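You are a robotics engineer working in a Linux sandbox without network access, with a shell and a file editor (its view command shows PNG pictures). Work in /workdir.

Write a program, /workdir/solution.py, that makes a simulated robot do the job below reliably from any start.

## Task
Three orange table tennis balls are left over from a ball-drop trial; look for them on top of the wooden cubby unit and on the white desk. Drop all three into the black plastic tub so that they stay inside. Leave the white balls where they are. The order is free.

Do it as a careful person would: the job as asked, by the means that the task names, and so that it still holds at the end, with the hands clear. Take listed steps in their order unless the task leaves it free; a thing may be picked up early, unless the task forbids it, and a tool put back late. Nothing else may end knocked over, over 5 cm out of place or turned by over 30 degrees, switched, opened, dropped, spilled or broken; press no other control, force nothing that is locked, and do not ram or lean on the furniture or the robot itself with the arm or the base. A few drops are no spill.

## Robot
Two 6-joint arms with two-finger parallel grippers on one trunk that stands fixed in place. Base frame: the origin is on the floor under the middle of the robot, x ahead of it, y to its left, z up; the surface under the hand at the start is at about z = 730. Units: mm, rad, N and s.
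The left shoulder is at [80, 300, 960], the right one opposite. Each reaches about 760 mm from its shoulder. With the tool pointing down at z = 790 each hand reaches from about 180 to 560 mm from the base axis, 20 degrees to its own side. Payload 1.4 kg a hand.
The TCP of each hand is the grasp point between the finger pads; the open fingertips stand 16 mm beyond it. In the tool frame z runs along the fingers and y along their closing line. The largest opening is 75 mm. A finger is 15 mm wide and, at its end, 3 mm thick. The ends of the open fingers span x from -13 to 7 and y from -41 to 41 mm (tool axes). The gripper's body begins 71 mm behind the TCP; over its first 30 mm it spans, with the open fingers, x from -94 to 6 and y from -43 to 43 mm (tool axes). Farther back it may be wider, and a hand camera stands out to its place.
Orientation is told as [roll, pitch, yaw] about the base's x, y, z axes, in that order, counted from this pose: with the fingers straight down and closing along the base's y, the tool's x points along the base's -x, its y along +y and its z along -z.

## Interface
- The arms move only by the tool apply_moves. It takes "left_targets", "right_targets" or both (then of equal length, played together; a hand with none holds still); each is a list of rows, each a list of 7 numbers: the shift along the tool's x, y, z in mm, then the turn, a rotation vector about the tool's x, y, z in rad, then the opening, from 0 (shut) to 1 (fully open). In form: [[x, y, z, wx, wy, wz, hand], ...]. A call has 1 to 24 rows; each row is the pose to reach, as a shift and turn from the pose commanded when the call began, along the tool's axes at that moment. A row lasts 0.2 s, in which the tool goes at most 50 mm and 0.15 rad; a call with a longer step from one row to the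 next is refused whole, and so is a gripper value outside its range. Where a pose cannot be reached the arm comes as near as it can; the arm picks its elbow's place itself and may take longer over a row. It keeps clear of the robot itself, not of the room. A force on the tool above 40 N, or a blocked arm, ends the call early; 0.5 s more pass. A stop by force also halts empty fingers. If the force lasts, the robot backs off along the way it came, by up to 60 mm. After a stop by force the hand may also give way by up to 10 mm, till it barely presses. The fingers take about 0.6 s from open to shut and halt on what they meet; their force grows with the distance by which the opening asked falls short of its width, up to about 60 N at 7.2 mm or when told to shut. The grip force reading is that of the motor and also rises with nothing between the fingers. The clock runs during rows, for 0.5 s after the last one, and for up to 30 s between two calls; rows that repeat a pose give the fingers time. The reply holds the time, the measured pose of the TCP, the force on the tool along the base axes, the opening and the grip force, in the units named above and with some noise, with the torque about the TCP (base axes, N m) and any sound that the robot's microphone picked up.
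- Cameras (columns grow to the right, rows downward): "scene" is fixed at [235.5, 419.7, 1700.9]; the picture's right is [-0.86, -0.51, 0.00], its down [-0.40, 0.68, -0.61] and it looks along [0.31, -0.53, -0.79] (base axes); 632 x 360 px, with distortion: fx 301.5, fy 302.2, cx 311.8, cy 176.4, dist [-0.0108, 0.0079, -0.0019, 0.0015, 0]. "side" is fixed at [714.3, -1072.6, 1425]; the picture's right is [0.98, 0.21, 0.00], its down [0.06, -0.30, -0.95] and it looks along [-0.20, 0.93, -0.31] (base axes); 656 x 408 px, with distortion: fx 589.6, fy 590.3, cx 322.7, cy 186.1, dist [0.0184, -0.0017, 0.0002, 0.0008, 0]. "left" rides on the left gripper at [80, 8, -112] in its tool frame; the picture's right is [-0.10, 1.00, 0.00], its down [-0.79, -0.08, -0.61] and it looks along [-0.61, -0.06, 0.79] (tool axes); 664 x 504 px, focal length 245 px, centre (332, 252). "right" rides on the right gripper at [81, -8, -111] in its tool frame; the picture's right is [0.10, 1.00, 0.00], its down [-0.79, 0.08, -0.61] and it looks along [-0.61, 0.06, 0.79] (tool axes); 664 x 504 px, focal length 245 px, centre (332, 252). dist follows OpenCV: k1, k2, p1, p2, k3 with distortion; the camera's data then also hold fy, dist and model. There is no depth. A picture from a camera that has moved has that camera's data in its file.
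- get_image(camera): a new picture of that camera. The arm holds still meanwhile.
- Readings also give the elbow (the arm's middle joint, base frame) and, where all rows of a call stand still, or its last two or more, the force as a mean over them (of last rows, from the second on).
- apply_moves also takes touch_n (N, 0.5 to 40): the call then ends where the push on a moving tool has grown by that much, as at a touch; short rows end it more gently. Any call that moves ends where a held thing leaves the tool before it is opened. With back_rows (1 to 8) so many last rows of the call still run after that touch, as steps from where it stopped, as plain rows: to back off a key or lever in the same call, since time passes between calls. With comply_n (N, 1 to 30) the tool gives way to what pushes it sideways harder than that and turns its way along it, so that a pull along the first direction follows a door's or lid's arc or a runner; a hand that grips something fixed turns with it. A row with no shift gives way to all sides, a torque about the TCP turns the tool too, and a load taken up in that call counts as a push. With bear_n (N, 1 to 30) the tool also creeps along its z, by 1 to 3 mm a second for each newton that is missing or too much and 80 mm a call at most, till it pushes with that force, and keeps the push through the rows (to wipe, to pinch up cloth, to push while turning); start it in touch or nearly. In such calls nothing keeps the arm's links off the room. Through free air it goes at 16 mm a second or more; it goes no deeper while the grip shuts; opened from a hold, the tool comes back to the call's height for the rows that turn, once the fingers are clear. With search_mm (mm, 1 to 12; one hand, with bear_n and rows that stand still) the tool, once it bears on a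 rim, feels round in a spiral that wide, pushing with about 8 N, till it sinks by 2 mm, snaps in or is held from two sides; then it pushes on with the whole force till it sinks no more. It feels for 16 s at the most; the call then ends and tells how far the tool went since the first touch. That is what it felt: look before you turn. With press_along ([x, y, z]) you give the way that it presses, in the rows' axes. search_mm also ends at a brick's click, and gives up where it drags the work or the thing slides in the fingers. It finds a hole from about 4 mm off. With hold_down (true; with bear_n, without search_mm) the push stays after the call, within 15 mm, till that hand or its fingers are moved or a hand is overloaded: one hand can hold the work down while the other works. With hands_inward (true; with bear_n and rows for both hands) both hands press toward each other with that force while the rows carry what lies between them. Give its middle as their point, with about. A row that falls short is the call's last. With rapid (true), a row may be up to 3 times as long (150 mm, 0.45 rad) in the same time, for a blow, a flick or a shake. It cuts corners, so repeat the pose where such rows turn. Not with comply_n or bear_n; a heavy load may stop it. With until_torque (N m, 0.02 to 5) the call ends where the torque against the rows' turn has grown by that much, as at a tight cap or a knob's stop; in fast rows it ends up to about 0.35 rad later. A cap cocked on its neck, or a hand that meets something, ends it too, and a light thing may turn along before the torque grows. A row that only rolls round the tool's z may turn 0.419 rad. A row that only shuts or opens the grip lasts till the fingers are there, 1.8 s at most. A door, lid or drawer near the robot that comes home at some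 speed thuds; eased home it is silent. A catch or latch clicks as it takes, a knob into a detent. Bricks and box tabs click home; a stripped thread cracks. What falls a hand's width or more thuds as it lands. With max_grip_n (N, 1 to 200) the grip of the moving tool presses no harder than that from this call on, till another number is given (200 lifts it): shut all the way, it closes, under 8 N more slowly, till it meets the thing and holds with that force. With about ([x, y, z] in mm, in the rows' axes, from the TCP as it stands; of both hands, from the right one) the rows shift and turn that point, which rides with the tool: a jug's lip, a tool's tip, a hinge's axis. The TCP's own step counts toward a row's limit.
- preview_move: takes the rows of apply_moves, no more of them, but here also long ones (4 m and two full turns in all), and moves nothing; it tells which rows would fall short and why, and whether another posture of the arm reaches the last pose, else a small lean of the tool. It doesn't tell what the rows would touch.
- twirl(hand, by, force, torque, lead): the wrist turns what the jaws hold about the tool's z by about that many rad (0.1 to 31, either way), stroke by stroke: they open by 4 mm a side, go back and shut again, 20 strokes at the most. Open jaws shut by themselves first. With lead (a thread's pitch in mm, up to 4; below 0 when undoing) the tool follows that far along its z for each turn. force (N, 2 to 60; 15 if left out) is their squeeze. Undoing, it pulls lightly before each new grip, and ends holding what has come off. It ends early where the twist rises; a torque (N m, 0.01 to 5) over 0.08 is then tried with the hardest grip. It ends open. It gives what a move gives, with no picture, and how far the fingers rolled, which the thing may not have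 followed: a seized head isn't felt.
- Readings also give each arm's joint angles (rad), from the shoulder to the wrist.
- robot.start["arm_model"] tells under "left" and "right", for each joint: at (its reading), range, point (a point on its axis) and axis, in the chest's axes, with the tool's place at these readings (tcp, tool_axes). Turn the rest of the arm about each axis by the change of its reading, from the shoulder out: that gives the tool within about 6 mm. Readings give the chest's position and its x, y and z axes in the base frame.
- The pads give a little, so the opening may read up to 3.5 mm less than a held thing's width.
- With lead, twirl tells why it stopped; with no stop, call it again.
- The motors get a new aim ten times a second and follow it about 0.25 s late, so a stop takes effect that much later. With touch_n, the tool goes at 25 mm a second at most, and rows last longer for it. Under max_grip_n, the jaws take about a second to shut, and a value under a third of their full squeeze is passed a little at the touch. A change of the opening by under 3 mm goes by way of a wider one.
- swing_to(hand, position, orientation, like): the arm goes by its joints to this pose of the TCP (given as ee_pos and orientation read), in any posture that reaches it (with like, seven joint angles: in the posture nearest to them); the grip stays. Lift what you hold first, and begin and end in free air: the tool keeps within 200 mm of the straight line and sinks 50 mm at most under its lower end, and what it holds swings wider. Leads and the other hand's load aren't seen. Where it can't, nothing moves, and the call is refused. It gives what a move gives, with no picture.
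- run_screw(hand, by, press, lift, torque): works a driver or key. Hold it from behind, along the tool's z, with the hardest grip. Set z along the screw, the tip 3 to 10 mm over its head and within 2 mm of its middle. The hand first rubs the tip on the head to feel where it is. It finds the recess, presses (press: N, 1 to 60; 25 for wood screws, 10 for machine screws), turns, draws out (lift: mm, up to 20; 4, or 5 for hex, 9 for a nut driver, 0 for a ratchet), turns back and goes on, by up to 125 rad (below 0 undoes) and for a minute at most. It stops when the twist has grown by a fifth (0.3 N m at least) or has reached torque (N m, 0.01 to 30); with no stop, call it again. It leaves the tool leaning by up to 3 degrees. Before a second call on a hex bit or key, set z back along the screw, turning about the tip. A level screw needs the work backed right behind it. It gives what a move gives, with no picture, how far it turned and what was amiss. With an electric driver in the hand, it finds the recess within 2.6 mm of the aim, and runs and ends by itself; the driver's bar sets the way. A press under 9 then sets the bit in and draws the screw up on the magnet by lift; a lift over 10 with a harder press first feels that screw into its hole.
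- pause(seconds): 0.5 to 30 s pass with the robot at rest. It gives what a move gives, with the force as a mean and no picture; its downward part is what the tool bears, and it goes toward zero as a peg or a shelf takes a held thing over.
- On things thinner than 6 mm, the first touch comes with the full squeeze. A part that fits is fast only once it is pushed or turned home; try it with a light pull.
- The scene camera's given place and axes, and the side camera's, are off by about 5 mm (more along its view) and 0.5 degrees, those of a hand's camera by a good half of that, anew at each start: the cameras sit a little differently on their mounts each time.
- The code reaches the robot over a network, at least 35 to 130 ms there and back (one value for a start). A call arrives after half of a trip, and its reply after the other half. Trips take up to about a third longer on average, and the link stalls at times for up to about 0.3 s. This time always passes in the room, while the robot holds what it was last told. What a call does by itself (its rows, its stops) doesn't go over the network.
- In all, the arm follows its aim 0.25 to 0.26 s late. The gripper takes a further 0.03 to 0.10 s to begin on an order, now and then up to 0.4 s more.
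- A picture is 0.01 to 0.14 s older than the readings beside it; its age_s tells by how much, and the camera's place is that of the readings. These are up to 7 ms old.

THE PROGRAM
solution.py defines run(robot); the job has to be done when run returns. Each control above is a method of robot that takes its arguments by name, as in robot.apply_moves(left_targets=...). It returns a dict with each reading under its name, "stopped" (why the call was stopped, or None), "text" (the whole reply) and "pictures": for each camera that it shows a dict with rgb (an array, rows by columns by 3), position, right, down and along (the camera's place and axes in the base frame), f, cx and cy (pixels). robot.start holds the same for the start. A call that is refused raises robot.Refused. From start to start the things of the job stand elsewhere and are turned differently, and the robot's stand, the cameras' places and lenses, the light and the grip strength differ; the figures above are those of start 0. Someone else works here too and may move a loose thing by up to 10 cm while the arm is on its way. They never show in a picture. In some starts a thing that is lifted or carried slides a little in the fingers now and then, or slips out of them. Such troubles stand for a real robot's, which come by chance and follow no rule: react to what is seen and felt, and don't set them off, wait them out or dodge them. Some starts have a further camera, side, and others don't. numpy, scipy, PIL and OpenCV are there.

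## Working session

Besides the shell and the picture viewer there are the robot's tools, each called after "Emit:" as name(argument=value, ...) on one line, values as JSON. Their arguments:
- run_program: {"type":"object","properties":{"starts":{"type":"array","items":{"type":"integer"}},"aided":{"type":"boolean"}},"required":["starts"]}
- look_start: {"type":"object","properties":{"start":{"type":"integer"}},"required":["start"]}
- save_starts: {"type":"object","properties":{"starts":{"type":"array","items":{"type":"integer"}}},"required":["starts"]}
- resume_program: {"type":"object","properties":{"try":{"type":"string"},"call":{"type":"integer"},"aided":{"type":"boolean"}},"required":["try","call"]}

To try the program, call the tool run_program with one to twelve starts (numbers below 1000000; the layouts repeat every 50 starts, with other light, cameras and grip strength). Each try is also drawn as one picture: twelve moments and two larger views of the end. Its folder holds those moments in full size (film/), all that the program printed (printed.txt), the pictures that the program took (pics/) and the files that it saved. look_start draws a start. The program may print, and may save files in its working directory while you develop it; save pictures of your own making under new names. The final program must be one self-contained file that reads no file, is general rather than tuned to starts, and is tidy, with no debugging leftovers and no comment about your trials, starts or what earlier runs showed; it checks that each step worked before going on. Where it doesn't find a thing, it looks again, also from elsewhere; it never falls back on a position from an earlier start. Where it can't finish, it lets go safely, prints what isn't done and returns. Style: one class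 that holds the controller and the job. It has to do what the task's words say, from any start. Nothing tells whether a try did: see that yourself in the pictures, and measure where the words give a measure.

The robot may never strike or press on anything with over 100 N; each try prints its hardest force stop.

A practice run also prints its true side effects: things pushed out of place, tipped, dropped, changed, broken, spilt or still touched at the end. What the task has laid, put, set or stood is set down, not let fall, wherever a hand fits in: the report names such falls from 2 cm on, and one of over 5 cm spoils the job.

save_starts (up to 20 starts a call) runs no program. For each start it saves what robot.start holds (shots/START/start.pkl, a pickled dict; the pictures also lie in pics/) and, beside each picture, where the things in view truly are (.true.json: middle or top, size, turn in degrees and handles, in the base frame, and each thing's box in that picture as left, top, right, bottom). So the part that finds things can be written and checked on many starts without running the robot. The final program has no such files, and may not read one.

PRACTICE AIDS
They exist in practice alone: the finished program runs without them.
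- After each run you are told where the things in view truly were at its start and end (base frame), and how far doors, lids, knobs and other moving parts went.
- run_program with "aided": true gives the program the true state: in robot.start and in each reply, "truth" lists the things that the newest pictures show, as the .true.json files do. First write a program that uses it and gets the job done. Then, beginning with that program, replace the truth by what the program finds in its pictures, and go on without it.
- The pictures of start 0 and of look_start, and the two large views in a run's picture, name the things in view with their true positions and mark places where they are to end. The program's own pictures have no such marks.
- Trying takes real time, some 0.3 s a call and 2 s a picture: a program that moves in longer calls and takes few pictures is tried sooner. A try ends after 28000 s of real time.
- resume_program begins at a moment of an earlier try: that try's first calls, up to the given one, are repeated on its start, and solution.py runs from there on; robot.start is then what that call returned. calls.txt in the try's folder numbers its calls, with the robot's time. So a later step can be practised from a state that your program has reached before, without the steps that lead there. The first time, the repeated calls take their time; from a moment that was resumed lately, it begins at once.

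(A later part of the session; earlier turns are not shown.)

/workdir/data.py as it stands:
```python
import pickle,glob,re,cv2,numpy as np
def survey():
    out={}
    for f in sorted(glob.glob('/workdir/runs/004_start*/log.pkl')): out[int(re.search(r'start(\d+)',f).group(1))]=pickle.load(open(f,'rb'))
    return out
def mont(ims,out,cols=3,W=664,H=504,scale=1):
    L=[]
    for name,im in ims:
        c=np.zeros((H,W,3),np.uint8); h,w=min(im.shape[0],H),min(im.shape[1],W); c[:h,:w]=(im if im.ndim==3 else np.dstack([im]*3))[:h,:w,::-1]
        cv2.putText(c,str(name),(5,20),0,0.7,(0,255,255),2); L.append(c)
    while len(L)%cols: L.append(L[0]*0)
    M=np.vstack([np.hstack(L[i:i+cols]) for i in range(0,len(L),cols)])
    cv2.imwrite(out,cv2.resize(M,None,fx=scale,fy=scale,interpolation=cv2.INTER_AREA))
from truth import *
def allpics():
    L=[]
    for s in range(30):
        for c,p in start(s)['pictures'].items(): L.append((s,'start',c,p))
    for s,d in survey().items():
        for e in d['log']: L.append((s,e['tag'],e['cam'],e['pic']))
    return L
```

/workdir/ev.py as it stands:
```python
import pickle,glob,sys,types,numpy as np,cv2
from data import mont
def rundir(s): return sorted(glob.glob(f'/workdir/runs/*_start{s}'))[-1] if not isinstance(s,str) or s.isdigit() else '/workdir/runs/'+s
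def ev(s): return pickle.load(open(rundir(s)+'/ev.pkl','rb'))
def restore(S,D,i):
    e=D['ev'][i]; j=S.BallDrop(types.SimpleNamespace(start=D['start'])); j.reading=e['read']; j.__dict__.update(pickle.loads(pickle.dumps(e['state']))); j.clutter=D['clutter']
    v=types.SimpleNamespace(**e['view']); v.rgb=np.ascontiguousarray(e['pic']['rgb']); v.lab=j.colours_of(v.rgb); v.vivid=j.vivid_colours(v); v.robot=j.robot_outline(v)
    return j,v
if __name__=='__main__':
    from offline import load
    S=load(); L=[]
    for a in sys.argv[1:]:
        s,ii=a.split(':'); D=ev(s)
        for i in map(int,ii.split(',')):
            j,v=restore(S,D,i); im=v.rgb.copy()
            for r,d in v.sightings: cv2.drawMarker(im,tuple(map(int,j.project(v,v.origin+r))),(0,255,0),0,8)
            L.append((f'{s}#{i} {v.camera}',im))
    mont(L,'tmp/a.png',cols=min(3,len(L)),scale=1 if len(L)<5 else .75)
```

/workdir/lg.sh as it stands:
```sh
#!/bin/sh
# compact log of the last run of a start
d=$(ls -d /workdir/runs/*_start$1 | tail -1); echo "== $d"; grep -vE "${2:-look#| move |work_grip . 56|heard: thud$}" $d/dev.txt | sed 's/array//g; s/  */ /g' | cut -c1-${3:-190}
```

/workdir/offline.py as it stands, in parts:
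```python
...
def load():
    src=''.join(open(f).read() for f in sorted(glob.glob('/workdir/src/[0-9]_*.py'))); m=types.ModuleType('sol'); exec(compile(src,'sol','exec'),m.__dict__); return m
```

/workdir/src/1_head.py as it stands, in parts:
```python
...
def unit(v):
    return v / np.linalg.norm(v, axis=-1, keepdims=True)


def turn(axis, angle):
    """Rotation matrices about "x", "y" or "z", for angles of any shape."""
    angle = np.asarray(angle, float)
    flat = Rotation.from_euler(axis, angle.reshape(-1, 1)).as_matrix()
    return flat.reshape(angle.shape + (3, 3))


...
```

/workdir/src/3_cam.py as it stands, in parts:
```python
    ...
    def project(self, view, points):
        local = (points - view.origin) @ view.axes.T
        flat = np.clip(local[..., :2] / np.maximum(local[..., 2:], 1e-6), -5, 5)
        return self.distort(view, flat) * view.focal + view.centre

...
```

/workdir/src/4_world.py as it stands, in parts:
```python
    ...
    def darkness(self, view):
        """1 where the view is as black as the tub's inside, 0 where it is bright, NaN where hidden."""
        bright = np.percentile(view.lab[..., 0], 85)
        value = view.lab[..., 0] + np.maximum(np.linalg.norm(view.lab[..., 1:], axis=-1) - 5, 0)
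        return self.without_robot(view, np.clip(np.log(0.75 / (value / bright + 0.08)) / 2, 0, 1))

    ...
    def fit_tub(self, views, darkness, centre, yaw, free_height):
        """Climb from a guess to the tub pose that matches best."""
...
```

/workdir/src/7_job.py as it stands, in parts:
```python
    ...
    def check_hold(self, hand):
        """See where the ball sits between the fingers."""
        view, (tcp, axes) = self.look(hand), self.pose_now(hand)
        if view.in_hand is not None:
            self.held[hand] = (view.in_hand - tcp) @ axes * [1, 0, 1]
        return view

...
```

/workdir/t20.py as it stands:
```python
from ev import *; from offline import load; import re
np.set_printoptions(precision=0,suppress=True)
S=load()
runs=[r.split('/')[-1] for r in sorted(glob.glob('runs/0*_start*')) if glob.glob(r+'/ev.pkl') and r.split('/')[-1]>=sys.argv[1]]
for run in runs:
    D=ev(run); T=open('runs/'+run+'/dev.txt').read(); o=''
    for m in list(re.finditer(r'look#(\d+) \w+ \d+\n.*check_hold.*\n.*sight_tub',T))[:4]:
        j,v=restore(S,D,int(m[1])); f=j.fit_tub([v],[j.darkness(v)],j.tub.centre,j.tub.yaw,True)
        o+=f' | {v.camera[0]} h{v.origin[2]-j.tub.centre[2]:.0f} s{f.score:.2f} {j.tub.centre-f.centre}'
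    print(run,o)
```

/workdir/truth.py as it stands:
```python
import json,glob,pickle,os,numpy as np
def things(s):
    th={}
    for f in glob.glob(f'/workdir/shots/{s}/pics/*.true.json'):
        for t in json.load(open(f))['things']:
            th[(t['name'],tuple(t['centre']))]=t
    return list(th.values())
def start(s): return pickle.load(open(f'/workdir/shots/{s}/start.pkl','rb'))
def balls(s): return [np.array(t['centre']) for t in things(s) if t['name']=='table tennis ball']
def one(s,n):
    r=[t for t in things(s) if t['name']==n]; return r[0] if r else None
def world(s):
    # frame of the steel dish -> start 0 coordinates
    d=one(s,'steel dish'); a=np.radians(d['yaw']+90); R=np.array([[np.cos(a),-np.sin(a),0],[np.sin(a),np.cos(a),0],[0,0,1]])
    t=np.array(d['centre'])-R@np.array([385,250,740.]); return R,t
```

Emit:
run_program(starts=[28,0,4,5,6,7], aided=true)

```text
start 28: the program ran to its end; ended at 274 s after 126 calls; force stops 0; side effects: none; picture: runs/013_start28/film.png
truly, at the start (base frame, mm): table tennis ball middle [651.0, 149.0, 1046.0], turned -149.0 degrees; plastic tub middle [757.0, 74.0, 956.0], turned -45.0 degrees; table tennis ball middle [570.0, 314.0, 1046.0], turned 146.0 degrees; table tennis ball middle [488.0, -57.0, 750.0], turned -40.0 degrees; nut middle [275.0, 198.0, 738.0], turned -77.0 degrees; nut middle [329.0, 192.0, 738.0], turned 125.0 degrees; nut middle [302.0, 184.0, 738.0], turned -140.0 degrees; nut middle [307.0, 172.0, 743.0], turned 0.0 degrees; washer middle [288.0, 164.0, 746.0], turned -13.0 degrees; wing nut middle [290.0, 166.0, 741.0], turned -95.0 degrees; bolt middle [309.0, 156.0, 742.0], turned -130.0 degrees; nut middle [332.0, 161.0, 742.0], turned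 6.0 degrees; washer middle [336.0, 156.0, 746.0], turned -174.0 degrees; steel dish middle [308.0, 166.0, 740.0], turned -45.0 degrees; washer middle [311.0, 142.0, 740.0], turned -154.0 degrees; nut middle [328.0, 143.0, 738.0], turned 145.0 degrees
truly, at the end (base frame, mm): plastic tub middle [757.0, 74.0, 956.0], turned -45.0 degrees; table tennis ball middle [754.0, 103.0, 912.0], turned -103.0 degrees
truly, parts that move: glue gun power button slides from 0 (shut) to 2 (open) mm: -0 at the start, -0 to -0 on the way, -0 at the end; glue gun trigger slides from 0 (shut) to 7 (open) mm: -0 at the start, -0 to -0 on the way, -0 at the end
Looking again: the tub is not seen where it was.
All 3 orange balls are dropped into the tub; 2 are seen lying in it.

start 0: the program ran to its end; ended at 198 s after 89 calls; force stops 0; side effects: none; picture: runs/013_start0/film.png
truly, at the start (base frame, mm): table tennis ball middle [667.0, 5.0, 1046.0], turned 3.0 degrees; plastic tub middle [638.0, -133.0, 956.0], turned -90.0 degrees; table tennis ball middle [619.0, 113.0, 1046.0], turned 178.0 degrees; table tennis ball middle [474.0, -48.0, 750.0], turned -148.0 degrees; mug middle [350.0, -380.0, 777.0], turned -50.0 degrees; washer middle [369.0, 263.0, 746.0], turned -58.0 degrees; nut middle [385.0, 296.0, 738.0], turned -122.0 degrees; nut middle [388.0, 255.0, 743.0], turned -45.0 degrees; wing nut middle [373.0, 262.0, 741.0], turned -140.0 degrees; nut middle [394.0, 267.0, 738.0], turned 175.0 degrees; bolt middle [379.0, 242.0, 742.0], turned -175.0 degrees; nut middle [419.0, 253.0, 738.0], turned 80.0 degrees; steel dish middle [385.0, 250.0, 740.0], turned -90.0 degrees; washer middle [398.0, 222.0, 746.0], turned 141.0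 degrees; nut middle [398.0, 229.0, 742.0], turned -39.0 degrees; washer middle [370.0, 230.0, 740.0], turned 161.0 degrees
truly, at the end (base frame, mm): table tennis ball middle [668.0, -109.0, 912.0], turned -18.0 degrees; plastic tub middle [638.0, -133.0, 956.0], turned -90.0 degrees; table tennis ball middle [589.0, -129.0, 912.0], turned -14.0 degrees; table tennis ball middle [623.0, -99.0, 912.0], turned 35.0 degrees; ball tube cap middle [580.0, -290.0, 868.0], turned -90.0 degrees
truly, parts that move: glue gun power button slides from 0 (shut) to 2 (open) mm: -0 at the start, -0 to -0 on the way, -0 at the end; glue gun trigger slides from 0 (shut) to 7 (open) mm: -0 at the start, -0 to -0 on the way, -0 at the end
All 3 orange balls are dropped into the tub; 3 are seen lying in it.

start 4: the program ran to its end; ended at 184 s after 88 calls; force stops 0; side effects: none; picture: runs/013_start4/film.png
truly, at the start (base frame, mm): table tennis ball middle [541.0, 118.0, 1046.0], turned 11.0 degrees; plastic tub middle [588.0, -83.0, 956.0], turned -90.0 degrees; table tennis ball middle [633.0, 175.0, 1046.0], turned -56.0 degrees; table tennis ball middle [381.0, -122.0, 750.0], turned 76.0 degrees; washer middle [319.0, 313.0, 746.0], turned -58.0 degrees; bolt middle [329.0, 292.0, 742.0], turned -175.0 degrees; wing nut middle [323.0, 312.0, 741.0], turned -140.0 degrees; nut middle [338.0, 305.0, 743.0], turned -45.0 degrees; washer middle [320.0, 280.0, 740.0], turned 161.0 degrees; ball tube cap middle [530.0, -240.0, 868.0], turned -90.0 degrees; washer middle [348.0, 272.0, 746.0], turned 141.0 degrees; nut middle [348.0, 279.0, 742.0], turned -39.0 degrees; washer middle [290.0, 299.0, 735.0], turned -8.0 degrees; nut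 middle [344.0, 317.0, 738.0], turned 175.0 degrees; nut middle [333.0, 270.0, 738.0], turned 100.0 degrees; steel dish middle [335.0, 300.0, 740.0], turned -90.0 degrees
truly, at the end (base frame, mm): table tennis ball middle [602.0, -79.0, 912.0], turned -102.0 degrees; plastic tub middle [588.0, -83.0, 956.0], turned -90.0 degrees; table tennis ball middle [529.0, -49.0, 912.0], turned 117.0 degrees; table tennis ball middle [568.0, -103.0, 912.0], turned 97.0 degrees; ball tube cap middle [530.0, -240.0, 868.0], turned -90.0 degrees
truly, parts that move: glue gun trigger slides from 0 (shut) to 7 (open) mm: -0 at the start, -0 to -0 on the way, -0 at the end; glue gun power button slides from 0 (shut) to 2 (open) mm: -0 at the start, -0 to -0 on the way, -0 at the end
All 3 orange balls are dropped into the tub; 3 are seen lying in it.

start 5: the program ran to its end; ended at 219 s after 100 calls; force stops 0; side effects: none; picture: runs/013_start5/film.png
truly, at the start (base frame, mm): table tennis ball middle [586.0, 36.0, 1046.0], turned -158.0 degrees; plastic tub middle [612.0, -87.0, 956.0], turned -89.0 degrees; table tennis ball middle [629.0, 146.0, 1046.0], turned -146.0 degrees; table tennis ball middle [318.0, -146.0, 750.0], turned 20.0 degrees; mug middle [350.0, -330.0, 777.0], turned -50.0 degrees; washer middle [369.0, 313.0, 746.0], turned -58.0 degrees; washer middle [398.0, 272.0, 746.0], turned 141.0 degrees; nut middle [388.0, 305.0, 743.0], turned -45.0 degrees; bolt middle [379.0, 292.0, 742.0], turned -175.0 degrees; nut middle [398.0, 279.0, 742.0], turned -39.0 degrees; wing nut middle [373.0, 312.0, 741.0], turned -140.0 degrees; washer middle [370.0, 280.0, 740.0], turned 161.0 degrees; nut middle [394.0, 317.0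, 738.0], turned 175.0 degrees; nut middle [419.0, 303.0, 738.0], turned 80.0 degrees; nut middle [383.0, 270.0, 738.0], turned 100.0 degrees; steel dish middle [385.0, 300.0, 740.0], turned -90.0 degrees
truly, at the end (base frame, mm): table tennis ball middle [664.0, -85.0, 912.0], turned 58.0 degrees; plastic tub middle [612.0, -87.0, 956.0], turned -89.0 degrees; table tennis ball middle [606.0, -80.0, 912.0], turned 33.0 degrees; table tennis ball middle [633.0, -120.0, 912.0], turned 84.0 degrees; ball tube cap middle [580.0, -240.0, 868.0], turned -90.0 degrees
truly, parts that move: glue gun power button slides from 0 (shut) to 2 (open) mm: -0 at the start, -0 to -0 on the way, -0 at the end; glue gun trigger slides from 0 (shut) to 7 (open) mm: -0 at the start, -0 to -0 on the way, -0 at the end
Looking again: the tub is not seen where it was.
All 3 orange balls are dropped into the tub; 3 are seen lying in it.

start 6: the program ran to its end; ended at 195 s after 92 calls; force stops 0; side effects: none; picture: runs/013_start6/film.png
truly, at the start (base frame, mm): table tennis ball middle [599.0, 31.0, 1046.0], turned -134.0 degrees; plastic tub middle [588.0, -83.0, 956.0], turned -90.0 degrees; table tennis ball middle [540.0, 201.0, 1046.0], turned 177.0 degrees; table tennis ball middle [393.0, -142.0, 750.0], turned -158.0 degrees; washer middle [319.0, 313.0, 746.0], turned -58.0 degrees; bolt middle [329.0, 292.0, 742.0], turned -175.0 degrees; wing nut middle [323.0, 312.0, 741.0], turned -140.0 degrees; ball tube cap middle [530.0, -240.0, 868.0], turned -90.0 degrees; nut middle [338.0, 305.0, 743.0], turned -45.0 degrees; washer middle [320.0, 280.0, 740.0], turned 161.0 degrees; washer middle [348.0, 272.0, 746.0], turned 141.0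 degrees; washer middle [290.0, 299.0, 735.0], turned -8.0 degrees; nut middle [348.0, 279.0, 742.0], turned -39.0 degrees; nut middle [344.0, 317.0, 738.0], turned 175.0 degrees; nut middle [333.0, 270.0, 738.0], turned 100.0 degrees; steel dish middle [335.0, 300.0, 740.0], turned -90.0 degrees
truly, at the end (base frame, mm): table tennis ball middle [524.0, -50.0, 912.0], turned 70.0 degrees; plastic tub middle [588.0, -83.0, 956.0], turned -90.0 degrees; table tennis ball middle [642.0, -74.0, 912.0], turned 78.0 degrees; table tennis ball middle [565.0, -50.0, 912.0], turned -58.0 degrees; ball tube cap middle [530.0, -240.0, 868.0], turned -90.0 degrees; dusting brush middle [545.0, 35.0, 846.0], turned -90.0 degrees
truly, parts that move: glue gun power button slides from 0 (shut) to 2 (open) mm: -0 at the start, -0 to -0 on the way, -0 at the end; glue gun trigger slides from 0 (shut) to 7 (open) mm: -0 at the start, -0 to -0 on the way, -0 at the end
All 3 orange balls are dropped into the tub; 3 are seen lying in it.

start 7: the program ran to its end; ended at 221 s after 106 calls; force stops 0; side effects: none; picture: runs/013_start7/film.png
truly, at the start (base frame, mm): table tennis ball middle [544.0, 72.0, 1046.0], turned 67.0 degrees; plastic tub middle [588.0, -83.0, 956.0], turned -90.0 degrees; table tennis ball middle [532.0, 223.0, 1046.0], turned 53.0 degrees; table tennis ball middle [419.0, -171.0, 750.0], turned 105.0 degrees; washer middle [319.0, 313.0, 746.0], turned -58.0 degrees; bolt middle [329.0, 292.0, 742.0], turned -175.0 degrees; wing nut middle [323.0, 312.0, 741.0], turned -140.0 degrees; nut middle [338.0, 305.0, 743.0], turned -45.0 degrees; washer middle [320.0, 280.0, 740.0], turned 161.0 degrees; ball tube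 cap middle [530.0, -240.0, 868.0], turned -90.0 degrees; washer middle [348.0, 272.0, 746.0], turned 141.0 degrees; washer middle [290.0, 299.0, 735.0], turned -8.0 degrees; nut middle [348.0, 279.0, 742.0], turned -39.0 degrees; nut middle [333.0, 270.0, 738.0], turned 100.0 degrees; nut middle [344.0, 317.0, 738.0], turned 175.0 degrees; steel dish middle [335.0, 300.0, 740.0], turned -90.0 degrees
truly, at the end (base frame, mm): table tennis ball middle [587.0, -115.0, 912.0], turned 70.0 degrees; plastic tub middle [588.0, -83.0, 956.0], turned -90.0 degrees; table tennis ball middle [549.0, -74.0, 912.0], turned 37.0 degrees; table tennis ball middle [650.0, -114.0, 912.0], turned 43.0 degrees; ball tube cap middle [530.0, -240.0, 868.0], turned -90.0 degrees
truly, parts that move: glue gun power button slides from 0 (shut) to 2 (open) mm: -0 at the start, -0 to -0 on the way, -0 at the end; glue gun trigger slides from 0 (shut) to 7 (open) mm: -0 at the start, -0 to -0 on the way, -0 at the end
Looking again: the tub is not seen where it was.
All 3 orange balls are dropped into the tub; 3 are seen lying in it.
```

```bash
cd /workdir; cat > lgs.sh <<'E'
#!/bin/sh
# very compact log
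for s in "$@"; do ./lg.sh $s 'look#| move |work_grip|heard: thud$|trim|get_ready' 150 | awk '/sight_ball True/{if(!f){print; f=1}; next} {f=0; print}' | sed 's/twist.*//; s/ back\[[^]]*\]//; s/truth-model/tm/'; done
E
chmod +x lgs.sh; ./lgs.sh 5 7; python -c "
from data import *
for s in range(30): print(s,one(s,'plastic tub')['centre'][:2],end='; ')"; python t20.py 013
```

```text
== /workdir/runs/013_start5
 10.4 survey balls [([ 583., 41., 1048.]), ([ 624., 149., 1048.]), ([ 317., -140., 753.])] tub [ 611. -83.6 1024. ] 1 0.38 
 10.4 best_grasp right [ 316.6 -139.6 753. ] q[ 32 59 -46 3 0 -3] off[-3. 0. 0.] cost0.05
 27.5 sight_ball True shift[ 0.9 -3.1 3.4] intool[ 0.4 3.5 80.7] tm[ 1.4 -6.4 -3. ]
 44.6 check_hold held [-4.3 0.7 2.2]
 57.0 check_hold held [-4.8 0.5 2.2]
 57.0 sight_tub shift[-0.4 1.5 -9.4]
 83.9 count_in_tub = 1
 83.9 best_grasp right [ 582.8 40.7 1048. ] q[32 54 7 63 -3 0] off[-2. 0. 4.] cost0.16
 92.7 sight_ball True shift[ -0.2 -6.3 -13.9] intool[ 3.4 3.3 67.1] tm[ 3.2 -4.7 -2. ]
 109.6 check_hold held [-1.6 0.6 4.7]
 114.9 check_hold held [-0. 0.1 3.2]
 114.9 !! SETBACK in sight_tub: the tub is not seen where it was
 129.6 survey balls [([ 629., 145., 1046.])] tub [ 612.1 -86.6 1022.5] 180 0.31 
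 138.3 check_hold held [0.8 0.2 3.9]
 138.3 sight_tub shift[-3.7 -6. -8.5]
 162.8 count_in_tub = 2
 162.8 best_grasp left [ 628.7 145.3 1046.3] q[-15 62 2 59 1 0] off[-2. 0. 4.] cost0.21
 170.8 sight_ball True shift[-6.5 -0. 9.7] intool[29.7 3.2 81. ] tm[ 0.3 0.7 -0.3]
 185.5 check_hold held [ 2.7 -0.2 1.7]
 192.6 check_hold held [3.3 0.1 1.1]
 192.6 sight_tub shift[-2.4 -4.4 5.8]
 217.2 count_in_tub = 3
== /workdir/runs/013_start7
 10.3 survey balls [([ 532., 225., 1047.]), ([ 546., 74., 1046.]), ([ 417., -169., 751.])] tub [ 590.2 -79.9 1021. ] 1 0.49 
 10.3 best_grasp right [ 417.3 -169. 751. ] q[ 21 62 -59 35 4 11] off[-2. 0. 4.] cost0.14
 30.9 sight_ball True shift[-5.2 -0.7 4. ] intool[13.7 1.8 77.6] tm[ 1.7 -2. -1. ]
 51.7 check_hold held [0.2 0.8 1.7]
 61.8 check_hold held [ 2. -0.2 0.5]
 61.8 sight_tub shift[-1.5 1.5 -0.4]
 81.3 count_in_tub = 1
 81.3 best_grasp right [ 546.1 74.2 1046.2] q[37 58 2 64 -2 2] off[-2. 0. 4.] cost0.17
 90.9 sight_ball True shift[-0.6 -0.2 -3.2] intool[17.7 -0.4 67.2] tm[-2.1 -2.2 -0.2]
 108.2 check_hold held [ 1. -0.2 3.2]
 114.4 check_hold held [ 3.9 0. -0.3]
 114.4 !! SETBACK in sight_tub: the tub is not seen where it was
 129.5 survey balls [([ 532., 223., 1046.])] tub [ 591.7 -80.2 1021. ] -1 0.39 
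 138.1 check_hold held [ 3.6 -0.3 0.3]
 138.1 sight_tub shift[ 4.9 1.9 -5.8]
 160.6 count_in_tub = 2
 160.6 best_grasp left [ 531.7 223. 1045.7] q[-9 87 -5 61 1 1] off[-2. 0. 4.] cost0.18
 168.4 sight_ball True shift[-6.4 1.8 5.5] intool[26.9 -2. 77.4] tm[0.3 0. 0.3]
 187.9 check_hold held [ 1.5 -0.9 1. ]
 194.9 check_hold held [ 1.7 -0.5 0.9]
 194.9 sight_tub shift[ 2.9 -0.7 -0.6]
 218.9 count_in_tub = 3
0 [638.0, -133.0]; 1 [638.0, -133.0]; 2 [638.0, -133.0]; 3 [638.0, -33.0]; 4 [588.0, -83.0]; 5 [612.0, -87.0]; 6 [588.0, -83.0]; 7 [588.0, -83.0]; 8 [588.0, -33.0]; 9 [588.0, -83.0]; 10 [638.0, -33.0]; 11 [588.0, -83.0]; 12 [588.0, -83.0]; 13 [638.0, -133.0]; 14 [638.0, -33.0]; 15 [638.0, -83.0]; 16 [588.0, -83.0]; 17 [638.0, -133.0]; 18 [588.0, -83.0]; 19 [588.0, -133.0]; 20 [611.0, -97.0]; 21 [588.0, -33.0]; 22 [588.0, -133.0]; 23 [638.0, -133.0]; 24 [588.0, -33.0]; 25 [588.0, -183.0]; 26 [588.0, -183.0]; 27 [588.0, -83.0]; 28 [757.0, 74.0]; 29 [588.0, -133.0]; 013_start0  | r h82 s0.45 [ 2.  3. -3.] | l h23 s0.37 [-6.  6.  0.] | r h90 s0.36 [-6. -9.  3.]
013_start28  | l h33 s0.33 [  2.   0. -12.] | l h29 s0.37 [-4.  4. -6.] | l h31 s0.34 [-28. -12.   0.] | l h34 s0.43 [  3.   6. -12.]
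013_start4  | r h100 s0.41 [ 3.  3. -3.] | l h69 s0.48 [ 8.  2. -4.] | r h97 s0.49 [0. 4. 4.]
013_start5  | r h93 s0.44 [ 0.  3. -9.] | r h89 s0.38 [-24.   0.  30.] | r h94 s0.38 [-2. -6. -2.] | l h63 s0.49 [ 2. -3.  0.]
013_start6  | r h104 s0.37 [-6.  3.  6.] | r h99 s0.39 [-6.  0. 12.] | l h73 s0.50 [2. 6. 0.]
013_start7  | r h100 s0.44 [ 2.  2. -2.] | r h98 s0.38 [-36.   0.  48.] | r h105 s0.45 [ 6.  2. -6.] | l h76 s0.51 [ 6.  0. -3.]
```

```bash
cd /workdir && cat > t20.py <<'E'
from ev import *; from offline import load; import re
np.set_printoptions(precision=0,suppress=True)
S=load(); L=[]; A=[]
runs=[r.split('/')[-1] for r in sorted(glob.glob('runs/0*_start*')) if glob.glob(r+'/ev.pkl') and r.split('/')[-1]>=sys.argv[1]]
for run in runs:
    D=ev(run); T=open('runs/'+run+'/dev.txt').read(); o=''
    for m in list(re.finditer(r'look#(\d+) \w+ \d+\n.*check_hold.*\n.*sight_tub',T))[:4]:
        j,v=restore(S,D,int(m[1])); dk=[j.darkness(v)]; ray=S.unit(j.tub.centre-v.origin); row=[]; im=v.rgb.copy()
        if v.origin[2]<j.tub.centre[2]+20: continue
        for free,col in ((True,(255,0,0)),(False,(0,255,0)),(None,(0,128,255))):
            f=j.tub if free is None else j.fit_tub([v],dk,j.tub.centre,j.tub.yaw,free); ms=j.tub.centre-f.centre; row.append(ms-ray*(ms@ray))
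            P=f.centre+np.array([[1,1,0],[1,-1,0],[-1,-1,0],[-1,1,0]])*[93.5,59.5,0]@S.turn('z',f.yaw).T
            cv2.polylines(im,[j.project(v,P).astype(np.int32)],True,col,1)
            if free: big=np.linalg.norm(ms)
        A.append(np.linalg.norm(row[:2],axis=1))
        if big>13: print(run,m[1],v.camera[0],row[:2]); L.append((run[-7:]+'#'+m[1],im[:330,100:560].copy()))
A=np.array(A); print(len(A),A.mean(0),A.max(0))
mont(L[:6],'tmp/a.png',cols=3,scale=1)
E
python t20.py 008
```

```text
013_start28 28 l [array([ -1., -13.,  -4.]), array([ -1., -13.,  -4.])]
013_start28 35 l [array([ -2.,   6., -11.]), array([-2., 27., -7.])]
013_start5 20 r [array([ 4., 10., 17.]), array([-0.,  4.,  2.])]
013_start6 20 r [array([3., 3., 7.]), array([ 1., -1.,  1.])]
013_start7 20 r [array([ 6., 17., 25.]), array([0., 3., 2.])]
36 [6. 5.] [31. 28.]
```

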